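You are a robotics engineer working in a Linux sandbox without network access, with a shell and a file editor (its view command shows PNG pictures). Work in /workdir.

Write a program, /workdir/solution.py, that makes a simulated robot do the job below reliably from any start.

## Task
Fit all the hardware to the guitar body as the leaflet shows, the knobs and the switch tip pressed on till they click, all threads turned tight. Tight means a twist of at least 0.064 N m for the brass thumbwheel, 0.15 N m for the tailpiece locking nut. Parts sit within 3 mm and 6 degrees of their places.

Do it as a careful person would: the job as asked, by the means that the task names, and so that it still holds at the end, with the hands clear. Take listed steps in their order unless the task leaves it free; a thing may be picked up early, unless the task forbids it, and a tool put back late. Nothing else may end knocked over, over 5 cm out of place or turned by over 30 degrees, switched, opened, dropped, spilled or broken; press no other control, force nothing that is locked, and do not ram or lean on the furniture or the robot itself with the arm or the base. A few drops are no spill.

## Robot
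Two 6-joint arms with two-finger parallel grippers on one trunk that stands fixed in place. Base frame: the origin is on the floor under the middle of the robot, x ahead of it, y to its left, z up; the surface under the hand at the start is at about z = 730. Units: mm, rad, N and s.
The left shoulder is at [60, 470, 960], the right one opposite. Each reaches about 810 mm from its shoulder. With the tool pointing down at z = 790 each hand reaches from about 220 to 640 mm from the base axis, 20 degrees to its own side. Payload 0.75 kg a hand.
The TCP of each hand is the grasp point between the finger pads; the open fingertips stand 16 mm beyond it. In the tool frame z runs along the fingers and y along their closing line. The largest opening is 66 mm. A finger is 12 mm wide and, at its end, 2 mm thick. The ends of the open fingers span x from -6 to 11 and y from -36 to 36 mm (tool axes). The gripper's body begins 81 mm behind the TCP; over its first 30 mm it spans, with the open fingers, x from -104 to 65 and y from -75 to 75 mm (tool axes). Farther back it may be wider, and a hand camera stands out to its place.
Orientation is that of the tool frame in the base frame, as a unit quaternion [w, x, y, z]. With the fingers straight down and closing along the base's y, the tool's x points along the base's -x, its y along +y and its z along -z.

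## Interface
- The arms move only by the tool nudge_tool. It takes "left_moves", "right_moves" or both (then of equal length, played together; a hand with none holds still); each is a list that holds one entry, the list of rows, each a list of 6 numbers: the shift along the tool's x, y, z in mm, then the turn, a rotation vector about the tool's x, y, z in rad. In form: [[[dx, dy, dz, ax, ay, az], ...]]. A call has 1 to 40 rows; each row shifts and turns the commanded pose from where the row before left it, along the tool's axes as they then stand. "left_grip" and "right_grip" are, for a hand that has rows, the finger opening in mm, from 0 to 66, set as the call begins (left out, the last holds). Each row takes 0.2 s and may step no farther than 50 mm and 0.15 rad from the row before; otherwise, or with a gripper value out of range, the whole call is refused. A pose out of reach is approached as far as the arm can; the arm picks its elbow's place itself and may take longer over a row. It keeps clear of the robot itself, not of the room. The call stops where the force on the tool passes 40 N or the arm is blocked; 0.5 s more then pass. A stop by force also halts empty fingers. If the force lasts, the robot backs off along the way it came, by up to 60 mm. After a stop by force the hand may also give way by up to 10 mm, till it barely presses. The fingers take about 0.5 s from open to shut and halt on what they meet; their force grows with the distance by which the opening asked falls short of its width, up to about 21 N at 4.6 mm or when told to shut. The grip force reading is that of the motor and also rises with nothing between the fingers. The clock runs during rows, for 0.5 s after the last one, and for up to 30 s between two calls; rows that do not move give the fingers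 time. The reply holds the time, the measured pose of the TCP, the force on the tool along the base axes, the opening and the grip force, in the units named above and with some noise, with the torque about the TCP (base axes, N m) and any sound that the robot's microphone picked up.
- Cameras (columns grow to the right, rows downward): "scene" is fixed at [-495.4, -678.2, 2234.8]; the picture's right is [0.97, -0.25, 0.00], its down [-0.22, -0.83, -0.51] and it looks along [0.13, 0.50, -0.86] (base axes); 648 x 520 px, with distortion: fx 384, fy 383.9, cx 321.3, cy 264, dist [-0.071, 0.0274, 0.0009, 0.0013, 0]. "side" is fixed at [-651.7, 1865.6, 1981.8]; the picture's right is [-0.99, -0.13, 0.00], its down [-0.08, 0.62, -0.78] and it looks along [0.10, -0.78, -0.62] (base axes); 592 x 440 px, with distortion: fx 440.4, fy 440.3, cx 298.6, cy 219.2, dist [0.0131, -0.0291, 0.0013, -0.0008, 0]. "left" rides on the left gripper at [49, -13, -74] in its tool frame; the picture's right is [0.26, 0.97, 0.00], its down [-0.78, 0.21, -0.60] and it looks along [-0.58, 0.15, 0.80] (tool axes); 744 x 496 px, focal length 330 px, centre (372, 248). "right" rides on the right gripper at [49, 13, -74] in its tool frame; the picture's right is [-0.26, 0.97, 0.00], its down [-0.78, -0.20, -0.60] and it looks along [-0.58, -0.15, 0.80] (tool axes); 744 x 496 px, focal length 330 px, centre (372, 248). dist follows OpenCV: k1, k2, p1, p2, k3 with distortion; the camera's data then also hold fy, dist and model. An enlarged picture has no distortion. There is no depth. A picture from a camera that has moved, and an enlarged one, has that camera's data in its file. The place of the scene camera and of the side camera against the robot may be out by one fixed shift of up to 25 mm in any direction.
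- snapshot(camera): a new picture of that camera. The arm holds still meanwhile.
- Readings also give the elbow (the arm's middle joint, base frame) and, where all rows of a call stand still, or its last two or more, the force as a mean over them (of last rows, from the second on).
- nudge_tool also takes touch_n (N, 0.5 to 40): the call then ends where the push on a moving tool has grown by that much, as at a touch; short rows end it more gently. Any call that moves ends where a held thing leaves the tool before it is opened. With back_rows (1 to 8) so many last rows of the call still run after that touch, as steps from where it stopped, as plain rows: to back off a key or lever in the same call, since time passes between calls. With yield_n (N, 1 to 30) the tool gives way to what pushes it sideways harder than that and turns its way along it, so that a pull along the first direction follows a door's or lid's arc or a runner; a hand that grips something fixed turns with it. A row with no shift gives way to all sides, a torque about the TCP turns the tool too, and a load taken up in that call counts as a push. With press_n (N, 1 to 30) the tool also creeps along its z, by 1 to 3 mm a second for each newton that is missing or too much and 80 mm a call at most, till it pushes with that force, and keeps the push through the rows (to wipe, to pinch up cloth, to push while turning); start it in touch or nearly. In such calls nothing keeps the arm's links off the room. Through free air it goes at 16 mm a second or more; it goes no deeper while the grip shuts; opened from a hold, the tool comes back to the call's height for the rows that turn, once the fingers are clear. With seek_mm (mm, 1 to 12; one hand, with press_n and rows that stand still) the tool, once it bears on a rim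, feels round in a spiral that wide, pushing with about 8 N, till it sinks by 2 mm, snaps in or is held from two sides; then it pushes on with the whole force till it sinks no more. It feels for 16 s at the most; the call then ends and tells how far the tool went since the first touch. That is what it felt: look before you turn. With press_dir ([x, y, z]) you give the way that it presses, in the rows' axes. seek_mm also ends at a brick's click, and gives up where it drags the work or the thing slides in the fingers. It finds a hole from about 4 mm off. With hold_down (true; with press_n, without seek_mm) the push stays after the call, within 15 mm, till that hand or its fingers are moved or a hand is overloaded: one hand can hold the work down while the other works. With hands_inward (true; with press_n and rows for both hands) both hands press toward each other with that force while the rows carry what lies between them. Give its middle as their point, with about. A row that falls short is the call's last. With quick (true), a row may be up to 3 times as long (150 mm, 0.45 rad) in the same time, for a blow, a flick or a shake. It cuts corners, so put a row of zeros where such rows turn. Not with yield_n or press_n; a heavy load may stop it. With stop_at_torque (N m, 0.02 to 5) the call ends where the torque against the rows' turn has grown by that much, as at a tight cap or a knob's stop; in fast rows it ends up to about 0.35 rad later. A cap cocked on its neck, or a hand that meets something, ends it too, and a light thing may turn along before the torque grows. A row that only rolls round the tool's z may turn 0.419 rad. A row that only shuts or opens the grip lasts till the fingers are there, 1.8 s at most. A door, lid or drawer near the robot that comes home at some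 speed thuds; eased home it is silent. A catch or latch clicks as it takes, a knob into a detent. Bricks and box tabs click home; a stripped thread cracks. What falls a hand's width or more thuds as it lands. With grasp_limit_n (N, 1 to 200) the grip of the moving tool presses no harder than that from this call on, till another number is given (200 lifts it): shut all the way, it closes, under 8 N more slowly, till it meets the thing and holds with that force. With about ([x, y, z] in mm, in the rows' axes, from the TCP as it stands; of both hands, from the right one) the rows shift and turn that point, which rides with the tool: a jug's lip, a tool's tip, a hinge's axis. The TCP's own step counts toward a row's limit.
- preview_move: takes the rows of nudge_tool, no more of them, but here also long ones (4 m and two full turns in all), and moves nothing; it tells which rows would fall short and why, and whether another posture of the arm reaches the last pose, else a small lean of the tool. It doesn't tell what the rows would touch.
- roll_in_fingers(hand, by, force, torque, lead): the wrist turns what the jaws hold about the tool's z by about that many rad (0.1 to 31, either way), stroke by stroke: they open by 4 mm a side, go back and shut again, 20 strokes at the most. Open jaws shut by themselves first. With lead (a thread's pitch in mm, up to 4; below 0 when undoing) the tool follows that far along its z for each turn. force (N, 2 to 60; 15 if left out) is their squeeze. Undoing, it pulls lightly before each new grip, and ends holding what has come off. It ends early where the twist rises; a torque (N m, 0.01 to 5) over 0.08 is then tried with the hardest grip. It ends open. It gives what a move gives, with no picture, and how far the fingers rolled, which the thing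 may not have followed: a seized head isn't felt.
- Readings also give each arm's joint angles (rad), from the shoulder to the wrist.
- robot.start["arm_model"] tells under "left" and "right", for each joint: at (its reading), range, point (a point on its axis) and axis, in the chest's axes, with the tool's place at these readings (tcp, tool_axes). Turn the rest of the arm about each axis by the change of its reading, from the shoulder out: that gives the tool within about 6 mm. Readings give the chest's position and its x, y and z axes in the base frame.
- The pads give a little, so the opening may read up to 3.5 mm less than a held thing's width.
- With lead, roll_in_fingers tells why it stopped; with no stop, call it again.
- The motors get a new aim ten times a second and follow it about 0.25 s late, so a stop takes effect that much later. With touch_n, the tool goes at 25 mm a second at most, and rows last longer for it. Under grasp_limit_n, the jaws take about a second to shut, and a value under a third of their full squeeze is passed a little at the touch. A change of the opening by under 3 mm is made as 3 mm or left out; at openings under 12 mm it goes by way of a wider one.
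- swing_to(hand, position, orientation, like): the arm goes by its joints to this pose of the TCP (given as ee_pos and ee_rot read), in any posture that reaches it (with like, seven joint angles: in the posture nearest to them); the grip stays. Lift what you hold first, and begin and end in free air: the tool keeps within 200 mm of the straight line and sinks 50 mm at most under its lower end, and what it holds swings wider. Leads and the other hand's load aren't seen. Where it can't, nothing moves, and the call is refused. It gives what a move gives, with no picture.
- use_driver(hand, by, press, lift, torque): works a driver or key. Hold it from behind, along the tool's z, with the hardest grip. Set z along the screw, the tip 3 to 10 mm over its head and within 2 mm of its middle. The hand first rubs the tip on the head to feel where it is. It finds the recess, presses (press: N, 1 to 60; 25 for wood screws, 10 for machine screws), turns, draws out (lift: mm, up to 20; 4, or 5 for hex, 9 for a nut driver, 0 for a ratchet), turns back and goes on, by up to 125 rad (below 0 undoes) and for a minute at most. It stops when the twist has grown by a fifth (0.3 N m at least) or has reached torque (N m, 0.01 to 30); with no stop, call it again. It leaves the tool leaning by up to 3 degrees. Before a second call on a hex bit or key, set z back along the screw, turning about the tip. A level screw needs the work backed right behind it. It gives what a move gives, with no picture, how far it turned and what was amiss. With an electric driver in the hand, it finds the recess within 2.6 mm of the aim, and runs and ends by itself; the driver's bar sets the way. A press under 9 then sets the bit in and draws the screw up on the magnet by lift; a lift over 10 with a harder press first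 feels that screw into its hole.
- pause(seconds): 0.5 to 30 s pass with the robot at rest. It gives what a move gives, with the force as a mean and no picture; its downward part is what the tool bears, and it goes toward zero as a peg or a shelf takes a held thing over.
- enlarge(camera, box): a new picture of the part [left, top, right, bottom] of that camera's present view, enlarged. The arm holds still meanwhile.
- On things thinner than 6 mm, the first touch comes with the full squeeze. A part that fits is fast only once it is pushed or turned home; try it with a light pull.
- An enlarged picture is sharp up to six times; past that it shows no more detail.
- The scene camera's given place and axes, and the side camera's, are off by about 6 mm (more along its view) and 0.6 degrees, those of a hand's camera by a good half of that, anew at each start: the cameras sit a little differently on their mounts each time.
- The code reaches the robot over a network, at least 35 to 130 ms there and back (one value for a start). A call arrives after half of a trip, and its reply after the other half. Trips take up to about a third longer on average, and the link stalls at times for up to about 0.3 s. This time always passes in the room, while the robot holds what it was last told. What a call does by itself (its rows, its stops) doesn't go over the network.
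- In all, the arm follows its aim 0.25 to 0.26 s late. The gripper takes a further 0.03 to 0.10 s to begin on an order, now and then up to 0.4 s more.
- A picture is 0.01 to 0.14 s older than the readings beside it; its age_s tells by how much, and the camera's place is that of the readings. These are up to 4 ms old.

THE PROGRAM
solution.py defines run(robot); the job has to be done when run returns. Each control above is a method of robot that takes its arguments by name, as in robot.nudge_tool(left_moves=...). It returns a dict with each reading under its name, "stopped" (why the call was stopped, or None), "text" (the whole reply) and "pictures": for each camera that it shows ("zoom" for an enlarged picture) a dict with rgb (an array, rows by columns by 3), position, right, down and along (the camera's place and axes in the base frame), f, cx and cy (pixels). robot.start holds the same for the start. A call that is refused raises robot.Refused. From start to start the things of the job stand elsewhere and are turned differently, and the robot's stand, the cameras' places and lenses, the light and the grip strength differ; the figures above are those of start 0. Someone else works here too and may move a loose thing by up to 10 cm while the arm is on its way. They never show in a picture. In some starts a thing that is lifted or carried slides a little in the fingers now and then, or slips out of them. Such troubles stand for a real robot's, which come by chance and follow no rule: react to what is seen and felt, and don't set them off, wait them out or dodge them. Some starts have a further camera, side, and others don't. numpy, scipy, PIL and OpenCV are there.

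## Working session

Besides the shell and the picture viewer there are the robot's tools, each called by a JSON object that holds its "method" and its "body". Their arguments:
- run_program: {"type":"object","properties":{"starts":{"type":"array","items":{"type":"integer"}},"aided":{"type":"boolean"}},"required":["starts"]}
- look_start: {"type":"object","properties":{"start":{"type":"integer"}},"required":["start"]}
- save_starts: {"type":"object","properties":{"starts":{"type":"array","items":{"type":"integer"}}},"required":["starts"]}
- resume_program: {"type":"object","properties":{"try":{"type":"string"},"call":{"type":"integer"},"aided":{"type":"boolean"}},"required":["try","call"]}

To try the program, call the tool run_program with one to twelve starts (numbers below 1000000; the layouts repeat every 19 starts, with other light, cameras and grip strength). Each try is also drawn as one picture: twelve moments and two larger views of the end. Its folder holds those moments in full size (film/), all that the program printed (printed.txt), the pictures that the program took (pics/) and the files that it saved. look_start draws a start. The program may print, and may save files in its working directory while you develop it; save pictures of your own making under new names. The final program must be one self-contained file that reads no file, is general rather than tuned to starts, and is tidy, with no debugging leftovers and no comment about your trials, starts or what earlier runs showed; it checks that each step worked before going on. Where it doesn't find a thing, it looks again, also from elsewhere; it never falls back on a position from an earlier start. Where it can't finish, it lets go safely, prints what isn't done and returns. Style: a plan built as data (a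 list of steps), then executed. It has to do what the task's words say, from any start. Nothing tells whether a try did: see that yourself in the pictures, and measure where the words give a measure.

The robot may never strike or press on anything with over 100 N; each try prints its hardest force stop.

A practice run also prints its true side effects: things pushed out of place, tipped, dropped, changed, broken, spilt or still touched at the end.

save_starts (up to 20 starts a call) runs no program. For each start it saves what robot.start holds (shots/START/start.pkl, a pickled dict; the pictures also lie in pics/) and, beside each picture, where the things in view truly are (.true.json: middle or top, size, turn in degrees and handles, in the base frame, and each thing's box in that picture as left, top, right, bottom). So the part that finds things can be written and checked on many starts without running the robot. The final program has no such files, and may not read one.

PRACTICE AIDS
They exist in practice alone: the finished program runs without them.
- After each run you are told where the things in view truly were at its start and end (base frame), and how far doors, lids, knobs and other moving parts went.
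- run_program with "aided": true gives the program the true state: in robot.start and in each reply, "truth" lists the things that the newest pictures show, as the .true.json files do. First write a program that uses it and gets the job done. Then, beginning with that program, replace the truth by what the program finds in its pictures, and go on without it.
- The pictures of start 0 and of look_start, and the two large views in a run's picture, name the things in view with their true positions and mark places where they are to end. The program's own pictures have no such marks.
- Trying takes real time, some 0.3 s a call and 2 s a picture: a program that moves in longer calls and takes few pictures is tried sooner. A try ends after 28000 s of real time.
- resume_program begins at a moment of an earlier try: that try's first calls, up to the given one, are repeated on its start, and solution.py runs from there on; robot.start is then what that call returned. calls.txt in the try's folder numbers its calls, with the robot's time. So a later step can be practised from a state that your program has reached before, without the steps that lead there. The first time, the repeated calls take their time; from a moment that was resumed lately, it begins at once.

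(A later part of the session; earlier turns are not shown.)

```bash
cd /workdir; cat src/b_* src/c_*
```

```text
# ----------------------------------------------------------------------------
# Pictures, and fitting the edges of a known shape to them.
# ----------------------------------------------------------------------------
ANY = np.zeros(3)
LIGHT = np.array([0.58, 0.58, 0.58])
BLUE = np.array([-0.45, -0.25, 0.95])
TEAL = np.array([-1.0, 0.3, 0.5])
WOOD = np.array([0.7, 0.6, -0.4])


class View:
    """One picture, with the pose T of its camera and a mask of what is hidden."""

    def __init__(self, picture, T, scale=1.0):
        self.rgb = cv2.resize(np.ascontiguousarray(picture["rgb"]), None, fx=scale, fy=scale, interpolation=cv2.INTER_AREA)
        self.image = cv2.GaussianBlur(self.rgb.astype(np.float32), (0, 0), 0.7)
        self.f = picture["f"] * scale
        self.centre = np.array([picture["cx"], picture["cy"]]) * scale - 0.5
        self.T = T
        self.hidden = np.zeros(self.rgb.shape[:2], np.uint8)

    def project(self, points):
        c = (np.asarray(points, float) - self.T[:3, 3]) @ self.T[:3, :3]
        return self.f * c[..., :2] / np.maximum(c[..., 2:], 1.0) + self.centre

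    def depth(self, points):
        return (np.asarray(points, float) - self.T[:3, 3]) @ self.T[:3, 2]

    def ray(self, uv):
        d = (np.asarray(uv, float) - self.centre) / self.f
        return np.concatenate([d, np.ones_like(d[..., :1])], axis=-1) @ self.T[:3, :3].T

    def on_level(self, uv, z):
        ray = self.ray(uv)
        return self.T[:3, 3] + ray * (z - self.T[2, 3]) / np.minimum(ray[..., 2:], -1e-3)

    def sample(self, uv, image=None):
        uv = np.asarray(uv, np.float32)
        return cv2.remap(self.image if image is None else image, uv[..., 0], uv[..., 1],
                         cv2.INTER_LINEAR, borderMode=cv2.BORDER_REPLICATE)

    def sees(self, uv, mask=None, border=3):
        mask = self.hidden if mask is None else mask
        rows, cols = mask.shape
        u, v = np.round(np.clip(uv, -1e4, 1e4)).astype(int).T
        inside = (u >= border) & (v >= border) & (u < cols - border) & (v < rows - border)
        return inside & (mask[np.clip(v, 0, rows - 1), np.clip(u, 0, cols - 1)] == 0)

    def mask(self, solids, grow=0, base=None):
        """Marks the pixels that convex solids, given by their corners, cover."""
        mask = np.zeros_like(self.hidden) if base is None else base.copy()
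        for corners in solids:
            ahead = corners[self.depth(corners) > 5]
            if len(ahead) >= 3:
                hull = cv2.convexHull(np.clip(self.project(ahead), -2e4, 2e4).round().astype(np.int32))
                cv2.fillConvexPoly(mask, hull, 1)
                if grow:
                    cv2.polylines(mask, [hull], True, 1, 2 * int(grow))
        return mask


def edges(points, tangents, sides, colour=ANY, weight=1.0):
    """Edge samples, one a row. `sides` point to where the picture has more of `colour`."""
    points = np.asarray(points, float).reshape(-1, 3)
    columns = [np.broadcast_to(c, points.shape) for c in (points, tangents, sides, colour)]
    return np.hstack(columns + [np.full((len(points), 1), weight)])


def line(a, b, side, colour=ANY, step=2.0, weight=1.0, count=None):
    a, b = np.array(a, float), np.array(b, float)
    n = count or max(2, int(norm(b - a) / step))
    return edges(a + np.outer((np.arange(n) + 0.5) / n, b - a), unit(b - a), side, colour, weight)


def circle(centre, radius, colour=ANY, count=24, weight=1.0):
    out = heading((np.arange(count) + 0.5) * 2 * np.pi / count)
    return edges(np.array(centre) + radius * out, cross(EZ, out), -out, colour, weight)


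def moved(E, T):
    R = T[:3, :3].T
    return np.hstack([E[:, :3] @ R + T[:3, 3], E[:, 3:6] @ R, E[:, 6:9] @ R, E[:, 9:]])


def in_picture(view, E):
    """Where edge samples lie in a view, and their normals there."""
    uv = view.project(E[:, :3])
    along = unit(view.project(E[:, :3] + 0.1 * E[:, 3:6]) - uv)
    normal = np.c_[along[:, 1], -along[:, 0]]
    side = view.project(E[:, :3] + 0.1 * E[:, 6:9]) - uv
    return uv, normal * np.where((side * normal).sum(1) < 0, -1.0, 1.0)[:, None]


def strength(slope, colour):
    """How much a change of colour looks like the expected edge."""
    size = np.linalg.norm(slope, axis=-1)
    signed = (slope * colour).sum(-1)
    return np.where(colour.any(-1), np.clip(1.5 * signed, 0, size), size)


def find_edges(view, E, reach, mask=None):
    """Searches across each sample. Gives which were seen, the edges' pixels, normals and contrasts,
    and whether each edge runs the way it should."""
    uv, normal = in_picture(view, E)
    index = np.flatnonzero(view.sees(uv, mask) & (view.depth(E[:, :3]) > 20))
    uv, normal = uv[index], normal[index]
    if not len(index):
        return index, uv, normal, np.zeros(0), np.zeros(0, bool)
    half = int(np.ceil(reach)) + 2
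    steps = np.arange(-half, half + 1.0)
    across = uv[:, None] + steps[None, :, None] * normal[:, None]
    along = np.c_[-normal[:, 1], normal[:, 0]][:, None]
    profile = sum(view.sample(across + k * along) for k in (-1.5, 0, 1.5)) / 3
    score = strength(profile[:, 2:] - profile[:, :-2], E[index, None, 9:12])
    peak = (score[:, 1:-1] >= score[:, 2:]) & (score[:, 1:-1] > score[:, :-2])
    clear = view.sees(across[:, 2:-2].reshape(-1, 2), mask).reshape(len(index), -1)
    merit = np.sqrt(score[:, 1:-1]) * peak * clear * np.exp(-0.5 * (steps[2:-2] / reach) ** 2)
    best = merit.argmax(1) + 1
    rows = np.arange(len(index))
    a, b, c = score[rows, best - 1], score[rows, best], score[rows, best + 1]
    offset = steps[best + 1] + np.clip(0.5 * (a - c) / np.minimum(a - 2 * b + c, -1e-6), -0.5, 0.5)
    at = (uv + offset[:, None] * normal)[:, None]
    askew = np.linalg.norm(view.sample(at + 1.5 * along) - view.sample(at - 1.5 * along), axis=-1)[:, 0] / 1.5
    return index, at[:, 0], normal, b * (merit[rows, best - 1] > 0), askew < 0.42 * b


@dataclass
class Fit:
    T: np.ndarray
    support: float      # share of the samples in view that lie on an edge
    worst: float        # the same for the samples that run in the worst direction
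    count: int          # samples that lie on an edge
    seen: float         # share of all samples that are in view
    cov: np.ndarray     # of the shift of `about` and the turn


def fit_edges(views, shape, T, spread, reaches, masks=None, about=None, mean=None, noise=1.2):
    """Moves pose T till a shape's edge samples, fixed or by eye and pixel size, lie on the views' edges.

    `spread` is the prior about pose `mean`: six deviations, or an information matrix.
    `reaches` are the search distances in pixels of the rounds, coarse to fine."""
    masks = masks or [None] * len(views)
    mean = T if mean is None else mean
    local = np.zeros(3) if about is None else apply(inverse(T), about)
    prior = np.diag(np.array(spread, float) ** -2) if np.ndim(spread) == 1 else spread
    for reach in reaches:
        found, full = [], 1
        for view, mask in zip(views, masks):
            eye = apply(inverse(T), view.T[:3, 3])
            E = shape(eye, norm(eye) / view.f) if callable(shape) else shape
            index, target, normal, contrast, aligned = find_edges(view, moved(E, T), reach, mask)
            trust = E[index, 12] * np.clip((contrast - 3) / 12, 0, 1)
            found.append((view, E[index, :3], target, normal, trust, aligned))
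            full += len(E)
        for cutoff in (1.6 * reach, reach, max(0.7 * reach, 1.5)):
            centre = apply(T, local)
            information, hits = prior.copy(), []
            pull = prior @ np.r_[apply(mean, local) - centre, rotvec(mean[:3, :3] @ T[:3, :3].T)]
            for view, points, target, normal, trust, aligned in found:
                P = apply(T, points)
                uv = view.project(P)
                error = ((target - uv) * normal).sum(1)
                in_camera = np.c_[normal * view.f, -((uv - view.centre) * normal).sum(1)]
                push = in_camera @ view.T[:3, :3].T / np.maximum(view.depth(P), 1)[:, None]
                J = np.c_[push, cross(P - centre, push)]
                w = trust * np.clip(1 - (error / cutoff) ** 2, 0, 1) ** 2 / max(noise, 0.6 * reach) ** 2
                information += J.T @ (J * w[:, None])
                pull += J.T @ (w * error)
                hits.append(np.c_[unit(push[:, :2]), np.clip(2 - abs(error) / 0.9, 0, 1) * (trust > 0.2) * aligned])
            step = np.linalg.solve(information, pull)
            T = shifted(turned(T, step[3:], centre), step[:3])
    hits = np.vstack(hits)
    facing = (hits[:, :2] @ heading(np.arange(12) * np.pi / 12)[:, :2].T) ** 4
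    return Fit(T, hits[:, 2].sum() / max(len(hits), 1), (hits[:, 2] @ facing / (facing.sum(0) + 0.1)).min(),
               int(hits[:, 2].sum()), len(hits) / full, np.linalg.inv(information))


def best_shift(view, E, reach, mask=None):
    """The shift in pixels that lays the samples best on edges, and how well they lie then."""
    uv, normal = in_picture(view, E)
    keep = view.sees(uv, mask)
    if keep.sum() < 6:
        return np.zeros(2), 0.0
    thin = max(1, int(keep.sum()) // 120)
    uv, normal, E = uv[keep][::thin], normal[keep][::thin], E[keep][::thin]
    stride = max(1.0, reach / 12)
    ticks = np.arange(-reach, reach + 0.1, stride)
    shifts = np.array(list(product(ticks, ticks)))
    at = uv[None] + shifts[:, None]
    slope = view.sample(at + stride * normal) - view.sample(at - stride * normal)
    score = np.minimum(strength(slope, E[None, :, 9:12]), 30) @ E[:, 12] / (30 * E[:, 12].sum())
    best = int((score * (1 - 0.15 * (shifts ** 2).sum(1) / reach ** 2)).argmax())
    return shifts[best], float(score[best])


# ----------------------------------------------------------------------------
# What the things look like. The work frame has its origin on the job board under the
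# guitar's middle, y from the neck to the tail and z up. A part's frame has its origin in
# the middle of its underside and x along its length.
# ----------------------------------------------------------------------------
TABLE, TOP, FLOOR = -9.0, 42.0, 26.0    # heights: bench, guitar top, cavity floor
BOARD = (-170, 160, -370, 370)
CAVITIES = [(0, 0), (0, -90)]
POSTS = [(-37, 48), (37, 48)]
STUDS = [(-41, 102), (41, 102)]
VOLUME_POTS = [(-92, 32), (-126, 72)]
TONE_POTS = [(-88, 96), (-108, 142)]
SWITCH = (88, -134)
PEGS = [(33, 236), (33, 288), (33, 340)]
BARS = [(104, 265, 68, 8), (104, 315, 68, 8)] + [(101 + x, y, 8, 46) for x in (-40, 40) for y in (-258, -334)]
BINDING = np.array([
    (-29.0, -185.9), (-33.1, -177.7), (-33.5, -167.0), (-34.2, -154.9), (-36.9, -144.9),
    (-41.9, -137.5), (-49.7, -134.4), (-57.7, -135.7), (-65.1, -140.0), (-71.2, -147.6),
    (-75.9, -156.4), (-81.0, -163.0), (-88.8, -165.5), (-96.9, -164.1), (-104.7, -159.8),
    (-111.2, -151.9), (-115.3, -140.6), (-117.4, -126.9), (-117.5, -110.5), (-114.7, -92.4),
    (-109.1, -74.5), (-104.1, -58.9), (-102.0, -45.6), (-103.2, -32.5), (-107.3, -19.1),
    (-115.4, -3.1), (-129.4, 18.2), (-139.7, 35.5), (-146.4, 52.6), (-150.1, 70.1),
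    (-151.4, 87.1), (-150.6, 104.4), (-147.3, 122.0), (-142.0, 137.7), (-134.5, 151.5),
    (-124.6, 163.3), (-112.3, 173.2), (-98.2, 181.1), (-83.4, 187.0), (-66.0, 191.9),
    (-41.4, 196.1), (-16.3, 197.8), (12.4, 197.8), (37.6, 196.0), (62.6, 191.5), (80.4, 186.1),
    (94.8, 180.0), (108.5, 172.2), (120.7, 162.7), (130.8, 151.8), (138.9, 139.0), (145.0, 124.1),
    (149.0, 107.0), (150.8, 89.7), (150.7, 72.8), (148.5, 55.0), (143.5, 37.0), (135.0, 18.9),
    (121.0, -2.3), (111.2, -18.2), (105.9, -30.9), (103.2, -43.7), (102.8, -60.2), (109.2, -84.8),
    (119.9, -110.0), (124.9, -131.6), (124.6, -150.0), (121.6, -165.3), (116.8, -178.7),
    (110.5, -189.2), (102.8, -195.8), (93.6, -198.6), (84.4, -197.6), (77.2, -193.6),
    (72.7, -186.6), (69.8, -177.6), (66.3, -168.4), (59.9, -161.9), (52.4, -160.2),
    (44.6, -161.4), (38.8, -166.4), (35.9, -173.4), (33.5, -182.3), (27.9, -189.4)])


def rounded_box(length, width, corner, step=2.5):
    """Points round a rectangle with rounded corners, in order, and their outward normals."""
    points, normals = [], []
    inner = np.array([length / 2 - corner, width / 2 - corner, 0])
    count = int(np.clip(np.ceil(corner * 2.5 / step), 2, 12))
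    for quarter in range(4):
        out = heading((quarter + (np.arange(count) + 0.5) / count) * np.pi / 2)
        side = heading(np.array((quarter + 1) * np.pi / 2)).round()
        start, end = np.sign(out[0]) * inner, np.sign(side + cross(EZ, side)) * inner
        n = int(norm(end - start) / step)
        points += [start + corner * out, start + corner * side + np.outer((np.arange(n) + 0.5) / max(n, 1), end - start)]
        normals += [out, np.tile(side, (n, 1))]
    return np.vstack(points), np.vstack(normals)


def rim(length, width, corner, at, colour=ANY, step=2.5):
    points, normals = rounded_box(length, width, corner, step)
    return edges(points + at, cross(EZ, normals), -normals, colour)


def spot(radius, at, colour=-LIGHT, count=12):
    return circle(at, radius, colour, count)


class Kind:
    """A kind of part: a prism with rounded corners, and the marks on its two faces."""

    def __init__(self, name, size, corner=None, chamfer=0.0, crown=0.0, marks=(), bore=0.0, low=0.0):
        self.name = name
        self.length, self.width, self.height = size
        self.round = corner is None
        self.chamfer, self.crown, self.bore = chamfer, crown, bore
        self.low = low      # how far up its side the fingers end
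        corner = self.width / 2 if self.round else corner
        step = min(2.5, self.width / 12)
        self.points, self.normals = rounded_box(self.length, self.width, corner, step)
        self.ring = rim(self.length, self.width, corner, (0, 0, 0), step=step)
        self.marks = np.vstack([np.zeros((0, 13)), *marks])
        self.middle = EZ * self.height / 2
        self.corners = np.vstack([self.points, self.points + EZ * (self.height + crown)])
        self.skin = np.vstack([self.corners, self.points * 0.4, self.points + self.middle])

    def edges(self, eye, pixel):
        """The edges that are seen from a point given in the part's frame, with pixels of this size."""
        sight = unit(eye - self.middle - self.points)
        facing = (sight * self.normals).sum(1)
        above, below = eye[2] > self.height + 3, eye[2] < -3
        foot, shoulder, top = self.ring.copy(), self.ring.copy(), self.ring.copy()
        shoulder[:, 2] = self.height - 1.2 * self.chamfer
        top[:, :3] += self.height * EZ - self.chamfer * self.normals
        slope_seen, wall_seen = facing + 0.85 * sight[:, 2] > 0.15, facing * self.height > 2 * pixel
        found = [foot[wall_seen | below]]
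        if self.chamfer > 2.5 * pixel:
            found += [top[slope_seen | above], shoulder[wall_seen | slope_seen]]
        else:
            inward = np.where(slope_seen, 0.5 * wall_seen, 1.0)[:, None]
            found.append((shoulder + inward * (top - shoulder))[wall_seen | slope_seen | above])
        for k in np.flatnonzero((facing > 0) != np.roll(facing > 0, 1)):
            k = k if abs(facing[k]) < abs(facing[k - 1]) else k - 1
            if abs(sight[k, 2]) < 0.95:
                found.append(line(foot[k, :3], shoulder[k, :3], -self.normals[k], step=1.2))
        return np.vstack(found + [self.marks] * int(above))


PAIR = (-1, 1)
SIX = np.arange(6) - 2.5
WHEEL = Kind("thumbwheel", (19.8, 19.8, 6), chamfer=0.9, bore=2.7, low=0.5, marks=[spot(2.7, (0, 0, 6), count=16)])
NUT = Kind("locking nut", (17.9, 17.9, 12), chamfer=0.9, bore=3.2)
KNOB = Kind("knob", (24.1, 24.1, 14), chamfer=1.0, bore=3.2)
TIP = Kind("switch tip", (11, 11, 15), chamfer=1.0, bore=2.0)
BRIDGE = Kind("bridge", (88.1, 14.15, 9), 7, crown=4, low=1.5,
              marks=[spot(2.8, (37 * s, 0, 9), count=16) for s in PAIR]
              + [rim(7.7, 8.2, 1, (10.25 * k, 0, 12.1), -BLUE, 3.0) for k in SIX])
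TAILPIECE = Kind("tailpiece", (101.1, 19.2, 12), 9.55, crown=4, low=3,
                 marks=[spot(3.3, (41 * s, 0, 12), count=20) for s in PAIR])
SHIM = Kind("shim", (68.5, 36.5, 7.5), 0.3, low=3.8)
PICKUP = Kind("pickup", (70.1, 38.1, 19.5), 3.2, crown=0.7, low=10.5,
              marks=[spot(2.27, (10 * k, 9 * s, 20.4), count=8) for k in SIX for s in PAIR])
SURROUND = Kind("surround", (90.1, 46.1, 8), 3.2, low=1.5,
                marks=[rim(71, 39, 2.2, (0, 0, 8), -LIGHT)]
                + [spot(1.45, (40.5 * s, 18 * t, 8), count=6) for s in PAIR for t in PAIR])
KINDS = [WHEEL, NUT, KNOB, TIP, BRIDGE, TAILPIECE, SHIM, PICKUP, SURROUND]
CAPS = [NUT, KNOB, TIP]     # these have their hole in one end only


def binding(count):
    """Points along the middle of the guitar's white edge, and their outward normals."""
    run = np.r_[0, np.cumsum(np.linalg.norm(np.diff(BINDING, axis=0), axis=1))]
    curve, at = CubicSpline(run, BINDING), np.linspace(2, run[-1] - 2, count)
    return np.c_[curve(at), np.full(count, TOP)], cross(EZ, np.c_[unit(curve(at, 1)), np.zeros(count)])


def guitar_edges():
    points, out = binding(330)
    x0, x1, y0, y1 = BOARD
    found = [edges(points + s * 1.08 * out, cross(out, EZ), -s * out, LIGHT) for s in PAIR]
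    found.append(rim(x1 - x0, y1 - y0, 8, ((x0 + x1) / 2, (y0 + y1) / 2, 0), TEAL, 5.0))
    found += [rim(71.85, 39.85, 2, (*xy, TOP), -WOOD) for xy in CAVITIES]
    found += [circle((*xy, TOP + 1.6), 6.1, BLUE) for xy in POSTS]
    found += [circle((*xy, TOP + 3.1), 7.1, BLUE) for xy in STUDS]
    found.append(circle((*SWITCH, TOP + 1), 16.05, LIGHT, 40))
    for xy, out in product(VOLUME_POTS + TONE_POTS, heading(np.arange(6) * np.pi / 3 + np.pi / 2)):
        middle, along = np.r_[xy, TOP + 2.65] + 5.8 * out, 2.5 * cross(EZ, out)
        found.append(line(middle - along, middle + along, -out, BLUE, count=3))
    return np.vstack(found)


GUITAR_EDGES = guitar_edges()

# The fingers, in the tool's frame.
PAD_X, FINGER_END = 3.5, 16.0


def finger_edges(opening):
    found = []
    for s in PAIR:
        near = np.array([PAD_X + 4.88, s * (opening / 2 + 1.8), FINGER_END])
        far = np.array([PAD_X - 4.88, s * (opening / 2 - 0.1), FINGER_END])
        up_near, up_far = np.array([0.196, s * 0.443, -1]), np.array([-0.366, s * 0.101, -1])
        found += [line(far + EX, far + 8.8 * EX, (0, -s, 0.3), LIGHT, count=12),
                  line(far + 2 * up_far, far + 50 * up_far, (0, -s, 0), LIGHT, count=30),
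                  line(near + 3 * up_near, near + 30 * up_near, (1, 0, 0.3), LIGHT, count=20)]
    return np.vstack(found)


def finger_solids(opening):
    blade = [(-4.9, 0, 16), (4.9, 0, 16), (-4.9, 1.9, 16), (4.9, 1.9, 16), (15, 5, -35), (15, 24.6, -35),
             (-23.5, 5, -35), (-23.5, 24, -35), (-33.5, 7.5, -62), (17.5, 7.5, -62)]
    root = [(x, y, z) for x, z in ((-32, -62), (-2, -35), (18, -35), (23, -40), (25, -48), (25, -66))
            for y in (4, 28)]
    return [(np.array(solid) + (PAD_X, opening / 2, 0)) * (1, s, 1) for solid in (blade, root) for s in PAIR]


def finger_points(opening):
    """Points on the fingers' skin, for keeping them off things."""
    return np.array([(PAD_X + x, s * (opening / 2 + y), FINGER_END - up)
                     for up in (0, 3, 7, 12, 19, 28, 40, 55) for s in PAIR
                     for x in (-5 - 0.37 * up, 0, 5 + 0.2 * up) for y in (0.1 * up, 2 + 0.44 * up)])


BODY_POINTS = np.array(list(product(np.linspace(-104, 65, 9), np.linspace(-75, 75, 7), (-81.0,)))
                       + list(product((-104, 65), np.linspace(-75, 75, 7), (-111.0,)))
                       + list(product((60,), (-25, 0, 25), (-70.0,))) + list(product((-70, 70), (-60, 0, 60), (-160.0, -220.0))))
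```

```bash
cd /workdir; cat src/e_* src/f_* src/g_*
```

```text
# ----------------------------------------------------------------------------
# What is known of the bench: the parts' poses, and a height map of everything on it.
# ----------------------------------------------------------------------------
MAP_CORNER, MAP_SIZE = np.array([-340, -660]), (760, 1320)
LEAFLET_X = 222


@dataclass(eq=False)
class Part:
    kind: Kind
    T: np.ndarray               # in the work frame; in the tool's frame while it is held
    colour: str = ""
    fitted: bool = False
    oriented: bool = False      # whether it is known which end has the hole
    merit: float = 0.0          # how well it was recognised

    @property
    def middle(self):
        return apply(self.T, self.kind.middle)


def carried(poses, points):
    """Points, given in a frame, for many poses of that frame."""
    return points @ np.swapaxes(poses[..., :3, :3], -1, -2) + poses[..., None, :3, 3]


def poses_of(positions, axes):
    shape = np.broadcast_shapes(np.shape(positions)[:-1], axes.shape[:-2])
    T = np.tile(np.eye(4), (*shape, 1, 1))
    T[..., :3, :3], T[..., :3, 3] = axes, positions
    return T


def paint(heights, points, z):
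    corners = np.round((np.asarray(points)[:, :2] - MAP_CORNER)[:, ::-1] * 8).astype(np.int32)
    cv2.fillPoly(heights, [corners], float(z), shift=3)


def height_at(heights, points):
    i, j = np.moveaxis(np.round(points[..., :2] - MAP_CORNER).astype(int), -1, 0)
    return heights[np.clip(i, 0, MAP_SIZE[0] - 1), np.clip(j, 0, MAP_SIZE[1] - 1)]


def widened(heights, by):
    return cv2.dilate(heights, cv2.getStructuringElement(cv2.MORPH_ELLIPSE, (2 * by + 1, 2 * by + 1)))


def bare_heights():
    heights = np.full(MAP_SIZE, TABLE, np.float32)
    x0, x1, y0, y1 = BOARD
    paint(heights, rounded_box(x1 - x0, y1 - y0, 8)[0] + ((x0 + x1) / 2, (y0 + y1) / 2, 0), 0)
    paint(heights, binding(200)[0], TOP)
    for xy in CAVITIES:
        paint(heights, rounded_box(71, 39, 2)[0] + (*xy, 0), FLOOR)
    for x, y, length, width in BARS:
        paint(heights, rounded_box(length, width, 0.1)[0] + (x, y, 0), 7)
    for xy in PEGS:
        paint(heights, circle((*xy, 0), 5), 7)
    pins = [(POSTS, 6, 1.5), (POSTS, 2.5, 20.5), (STUDS, 7, 3), (STUDS, 3, 22),
            (VOLUME_POTS + TONE_POTS, 6, 2.6), (VOLUME_POTS + TONE_POTS, 3, 12),
            ([SWITCH], 16, 1), ([SWITCH], 7, 5), ([SWITCH], 1.8, 17)]
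    for places, radius, height in pins:
        for xy in places:
            paint(heights, circle((*xy, 0), radius), TOP + height)
    heights[LEAFLET_X - MAP_CORNER[0]:] = 300
    return heights


BARE = bare_heights()


class Bench:
    def __init__(self):
        self.parts = []

    def heights(self, without=None, loose=True):
        heights = BARE.copy()
        for part in self.parts:
            if part is not without and (loose or part.fitted):
                own = np.full(MAP_SIZE, TABLE, np.float32)
                corners = apply(part.T, part.kind.corners)
                paint(own, cv2.convexHull(corners[:, :2].astype(np.float32))[:, 0], corners[:, 2].max())
                heights = np.maximum(heights, own)
        return heights

    def in_sight(self, points, eye, without=None):
        """Which points nothing on the bench hides from the eye."""
        rises = np.array([1.5, 3, 4.5, 6, 8, 10, 12.5, 15, 18, 21, 25, 30, 36, 43, 50])
        way = eye - points
        on_way = points[:, None] + way[:, None] * rises[:, None] / np.maximum(way[:, None, 2:], 1)
        return (height_at(self.heights(without), on_way) < on_way[..., 2]).all(1)


# ----------------------------------------------------------------------------
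# Seeing: where a hand is against the guitar, and where a part is.
# ----------------------------------------------------------------------------
def find_guitar(view):
    """Searches a picture from high up for the guitar on its board; gives its pose as seen."""
    least = view.image.min(2)
    red, green, blue = np.moveaxis(view.image / (view.image.mean(2, keepdims=True) + 20), 2, 0)
    cues = np.clip(np.dstack([(least - cv2.morphologyEx(least, cv2.MORPH_OPEN, np.ones((9, 9)))) / 60,
                              ((green + blue) / 2 - red) / 0.2 * (green > 0.8 * blue),
                              (red - blue) / 0.4 - 1]), 0, 1).astype(np.float32)
    cell, half, span, eye = 4.0, np.array([300, 450]), 200, view.T[:3, 3]
    x, y = np.meshgrid(*[np.arange(-h - span, h + span, cell / 2) for h in half], indexing="ij")
    grid = np.dstack([x, y, np.full_like(x, TOP)])
    uv = view.project(grid)
    seen = view.sees(uv.reshape(-1, 2)).reshape(x.shape) & (view.depth(grid) > 20)
    above = cv2.resize(view.sample(uv, cues) * seen[..., None], None, fx=0.5, fy=0.5, interpolation=cv2.INTER_AREA)
    x0, x1, y0, y1 = BOARD
    body = binding(200)[0][:, :2]
    board = eye[:2] + (np.array([(x0, y0), (x1, y0), (x1, y1), (x0, y1)]) - eye[:2]) * (eye[2] - TOP) / eye[2]
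    best = -np.inf, None
    for yaw, scale in product(np.arange(-16, 17, 4) * DEG, (0.9, 0.95, 1.0, 1.05, 1.1)):
        R = about_axis(2, yaw)
        outline, slab = [((p @ R[:2, :2].T * scale + half) / cell)[:, ::-1].round().astype(np.int32)
                         for p in (body, board)]
        white, teal, warm = np.zeros((3, *(2 * half / cell).astype(int)), np.float32)
        cv2.polylines(white, [outline], False, 8)
        cv2.fillPoly(teal, [slab], 0.08)
        cv2.fillPoly(teal, [outline], -0.04)
        cv2.fillPoly(warm, [outline], 0.05)
        ridge = cv2.GaussianBlur(white, (0, 0), 1.8) - cv2.GaussianBlur(white, (0, 0), 5)
        pattern = np.dstack([ridge, teal - 0.04, warm - 0.02])
        _, score, _, (j, i) = cv2.minMaxLoc(cv2.matchTemplate(above, pattern, cv2.TM_CCORR))
        if score > best[0]:
            middle = np.array([i * cell - span, j * cell - span, TOP])
            best = score, pose(eye + (middle - eye) / scale - TOP * EZ, R)
    return best[1]


def look(arm, bench, search=False):
    """Takes a picture and corrects from the guitar's edges in it where the hand is thought to be."""
    H, prior = arm.doubt()
    view, tool = arm.view(), arm.tool
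    mask = view.mask([apply(tool @ arm.held.T, arm.held.kind.corners)], 6, view.hidden) if arm.held else view.hidden
    guess = find_guitar(view) if search else np.eye(4)
    E = GUITAR_EDGES[bench.in_sight(GUITAR_EDGES[:, :3], apply(inverse(guess), view.T[:3, 3]))]
    spread = np.sqrt(np.diag(prior))
    reach = 3 * view.f * (spread[:3].max() / max(view.T[2, 3] - TOP, 60) + spread[3:].max())
    fits = []
    for widen in (1, 2.5):
        rounds = [r for r in (25, 25, 16, 10, 6, 4) if r <= max(reach * widen, 6)] + [3, 2]
        fits.append(fit_edges([view], E, guess, np.linalg.inv(prior * widen ** 2), rounds, [mask],
                              tool[:3, 3], np.eye(4)))
        if fits[-1].support > 0.8:
            break
    fit = max(fits, key=lambda f: f.support)
    view.located = fit.support > 0.6 and fit.count >= 25
    if view.located:
        arm.correct(H, prior, inverse(fit.T) @ tool, fit.cov)
        view.T = arm.tool @ arm.mount
    view.fit, view.E, view.used = fit, E, mask
    return view


def close_up(arm, points):
    """An enlarged picture of the region of these points, given in the tool's frame; 4 pixels to a mm."""
    camera = (points - arm.mount[:3, 3]) @ arm.mount[:3, :3]
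    uv = 330 * camera[:, :2] / np.maximum(camera[:, 2:], 10) + (372, 248)
    whole = np.array([744, 496])
    size = whole * np.clip(((np.ptp(uv, axis=0) + 30) / whole).max(), 0.28, 0.9)
    corner = np.clip((uv.min(0) + uv.max(0) - size) / 2, 0, whole - size)
    return arm.view([int(v) for v in np.r_[corner, corner + size]], 4.0 * camera[:, 2].mean())


# ----------------------------------------------------------------------------
# Getting about, and looking round.
# ----------------------------------------------------------------------------
CRUISE = 88.0       # a hand on its way keeps all of itself and its load above this


def hand_points(arm):
    points = [finger_points(66), finger_points(0), BODY_POINTS]
    return np.vstack(points + ([apply(arm.held.T, arm.held.kind.corners)] if arm.held else []))


def raised(arm, T):
    """Pose T, lifted to cruising height and drawn in if that takes it out of reach."""
    T = shifted(T, max(CRUISE - apply(T, hand_points(arm))[:, 2].min(), 0) * EZ)
    out = apply(T, -arm.chain.hand * EZ) - arm.chain.shoulder - arm.error[6:9]
    return shifted(T, -max(norm(out) - 0.987 * (arm.chain.upper + arm.chain.fore), 0) * unit(out * (1, 1, 0)))


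def rise(arm):
    T = raised(arm, arm.tool)
    if T[2, 3] > arm.tool[2, 3] + 8:
        arm.move(T, 20, learn=0.1)


def travel(arm, T, grip=None):
    """Rises, goes across by the joints, and ends at or above pose T."""
    rise(arm)
    T = raised(arm, T)
    turn = arm.joints_for(T) - arm.q
    count = int(1.5 * max(abs(turn).max() / 0.14, norm(gap(arm.tool, T)[:3]) / 45)) + 1
    shares = np.arange(1, count + 1) / count
    path = [arm.q + turn * s * s * (3 - 2 * s) for s in shares]
    lifted = arm.joints_for([raised(arm, arm.tool_at(q)) for q in path])
    arm.follow([high if abs(high - q).max() < 0.6 else q for q, high in zip(path, lifted)], grip, learn=0.1)


def effort(arm, q):
    return abs(q - arm.q) @ np.array([1, 1, 1, 0.5, 0.5, 0.3])


def viewpoints(arm, targets, distance):
    """Poses within reach from which the camera sees a target clear of the fingers, and their cost."""
    ray = arm.mount[:3, :3] @ unit([0, -50, 330])
    azimuth, lean = np.meshgrid(np.arange(16) * np.pi / 8, [-0.25, 0, 0.25, 0.5, 0.7])
    axes = pointing(azimuth.ravel(), lean.ravel()) @ rot(turn_onto(ray, EZ))
    poses = poses_of(np.reshape(targets, (-1, 1, 3)) - axes @ (distance * ray + arm.mount[:3, 3]), axes).reshape(-1, 4, 4)
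    points, sight = carried(poses, hand_points(arm)[::3]), poses[:, :3, :3] @ ray
    poses[:, :3, 3] += sight * (np.maximum(CRUISE - points[..., 2].min(1), 0) / sight[:, 2])[:, None]
    q = arm.joints_for(poses)
    fine = (arm.chain.room(q) > 0.1) & (points[..., 0].max(1) < LEAFLET_X - 30)
    return poses[fine], sight[fine], 0.15 * effort(arm, q[fine])


def unhidden(places, eyes):
    """Whether the guitar leaves the way from places to eyes free."""
    rays = eyes - places
    return height_at(BARE, places + rays * np.maximum(TOP - 1 - places[..., 2:], 0) / rays[..., 2:]) < np.maximum(
        TOP - 1, places[..., 2] + 1)


def covered(arm, poses, places):
    """For each pose of the tool, which places its camera would see well, with the fingers open."""
    eyes = (poses @ arm.mount)[:, None, :3, 3]
    uv = arm.open_view.project((places - eyes) @ poses[:, :3, :3] + arm.mount[:3, 3])
    free = arm.open_view.sees(uv.reshape(-1, 2), border=25).reshape(uv.shape[:2])
    return free & (unit(eyes - places)[..., 2] > 0.75) & unhidden(places, eyes)


def tour(arm, bench, places, distance=230):
    """Looks at these places from above, and gives the pictures."""
    places, views = np.c_[places, height_at(BARE, places)], []
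    while len(places):
        poses, sight, cost = viewpoints(arm, places[::len(places) // 25 + 1], distance)
        seen = covered(arm, poses, places)
        if not seen.any():
            break
        best = int((seen.mean(1) * (1.2 - cost.clip(0, 1) * 0.4 - (1 + sight[:, 2]))).argmax())
        travel(arm, poses[best], grip=66)
        views.append(look(arm, bench))
        places = places[~seen[best]]
    return views


def peer(arm, bench, middle, radius, way):
    """An enlarged picture of a place, looking as nearly as can be in the given direction."""
    poses, sight, cost = viewpoints(arm, middle, 170)
    if not len(poses):
        raise Trouble(f"the {arm.side} hand can't look at {middle.round()}")
    hidden = ~unhidden(middle - 4 * EZ, (poses @ arm.mount)[:, :3, 3])
    travel(arm, poses[(cost - 6 * sight @ unit(way) + 3 * hidden).argmin()], grip=66)
    look(arm, bench)
    return close_up(arm, apply(inverse(arm.tool), middle + radius * np.vstack([np.eye(3), -np.eye(3)])))


def grid(x0, x1, y0, y1, step):
    return np.array(list(product(np.arange(x0, x1 + 0.1, step), np.arange(y0, y1 + 0.1, step))))


def parked(arm):
    return arm.chain.inverse(pose((300, 400 * np.sign(arm.chain.shoulder[1]), 1000), pointing(0, 0)))


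def park(arm):
    travel(arm, arm.tool_at(parked(arm)))


def wake(arm, bench):
    """Finds the guitar with this hand's camera, and learns from it what the readings are off by."""
    side = np.sign(arm.chain.shoulder[1])
    for x, y, lean in ((350, 110, 0.05), (400, 60, 0.35), (420, 220, 0.1), (300, 20, 0.3)):
        arm.swing(arm.chain.inverse(pose((x, side * y, 1070), pointing(-0.3 * side, lean))))
        if look(arm, bench, search=True).located:
            break
    else:
        raise Trouble(f"the {arm.side} hand's camera doesn't find the guitar")
    for distance, roll, pitch in ((300, 0.7, 1.2), (250, -0.6, 1.5), (200, 0.3, 0.8), (200, 1.6, 1.2)):
        poses, _, cost = viewpoints(arm, (-30, 50 * side, TOP), distance)
        q = arm.joints_for(poses)
        travel(arm, poses[(abs(q[:, 5] - side * roll) + abs(q[:, 4] - pitch) + cost).argmin()])
        look(arm, bench)
    arm.awake = True
```

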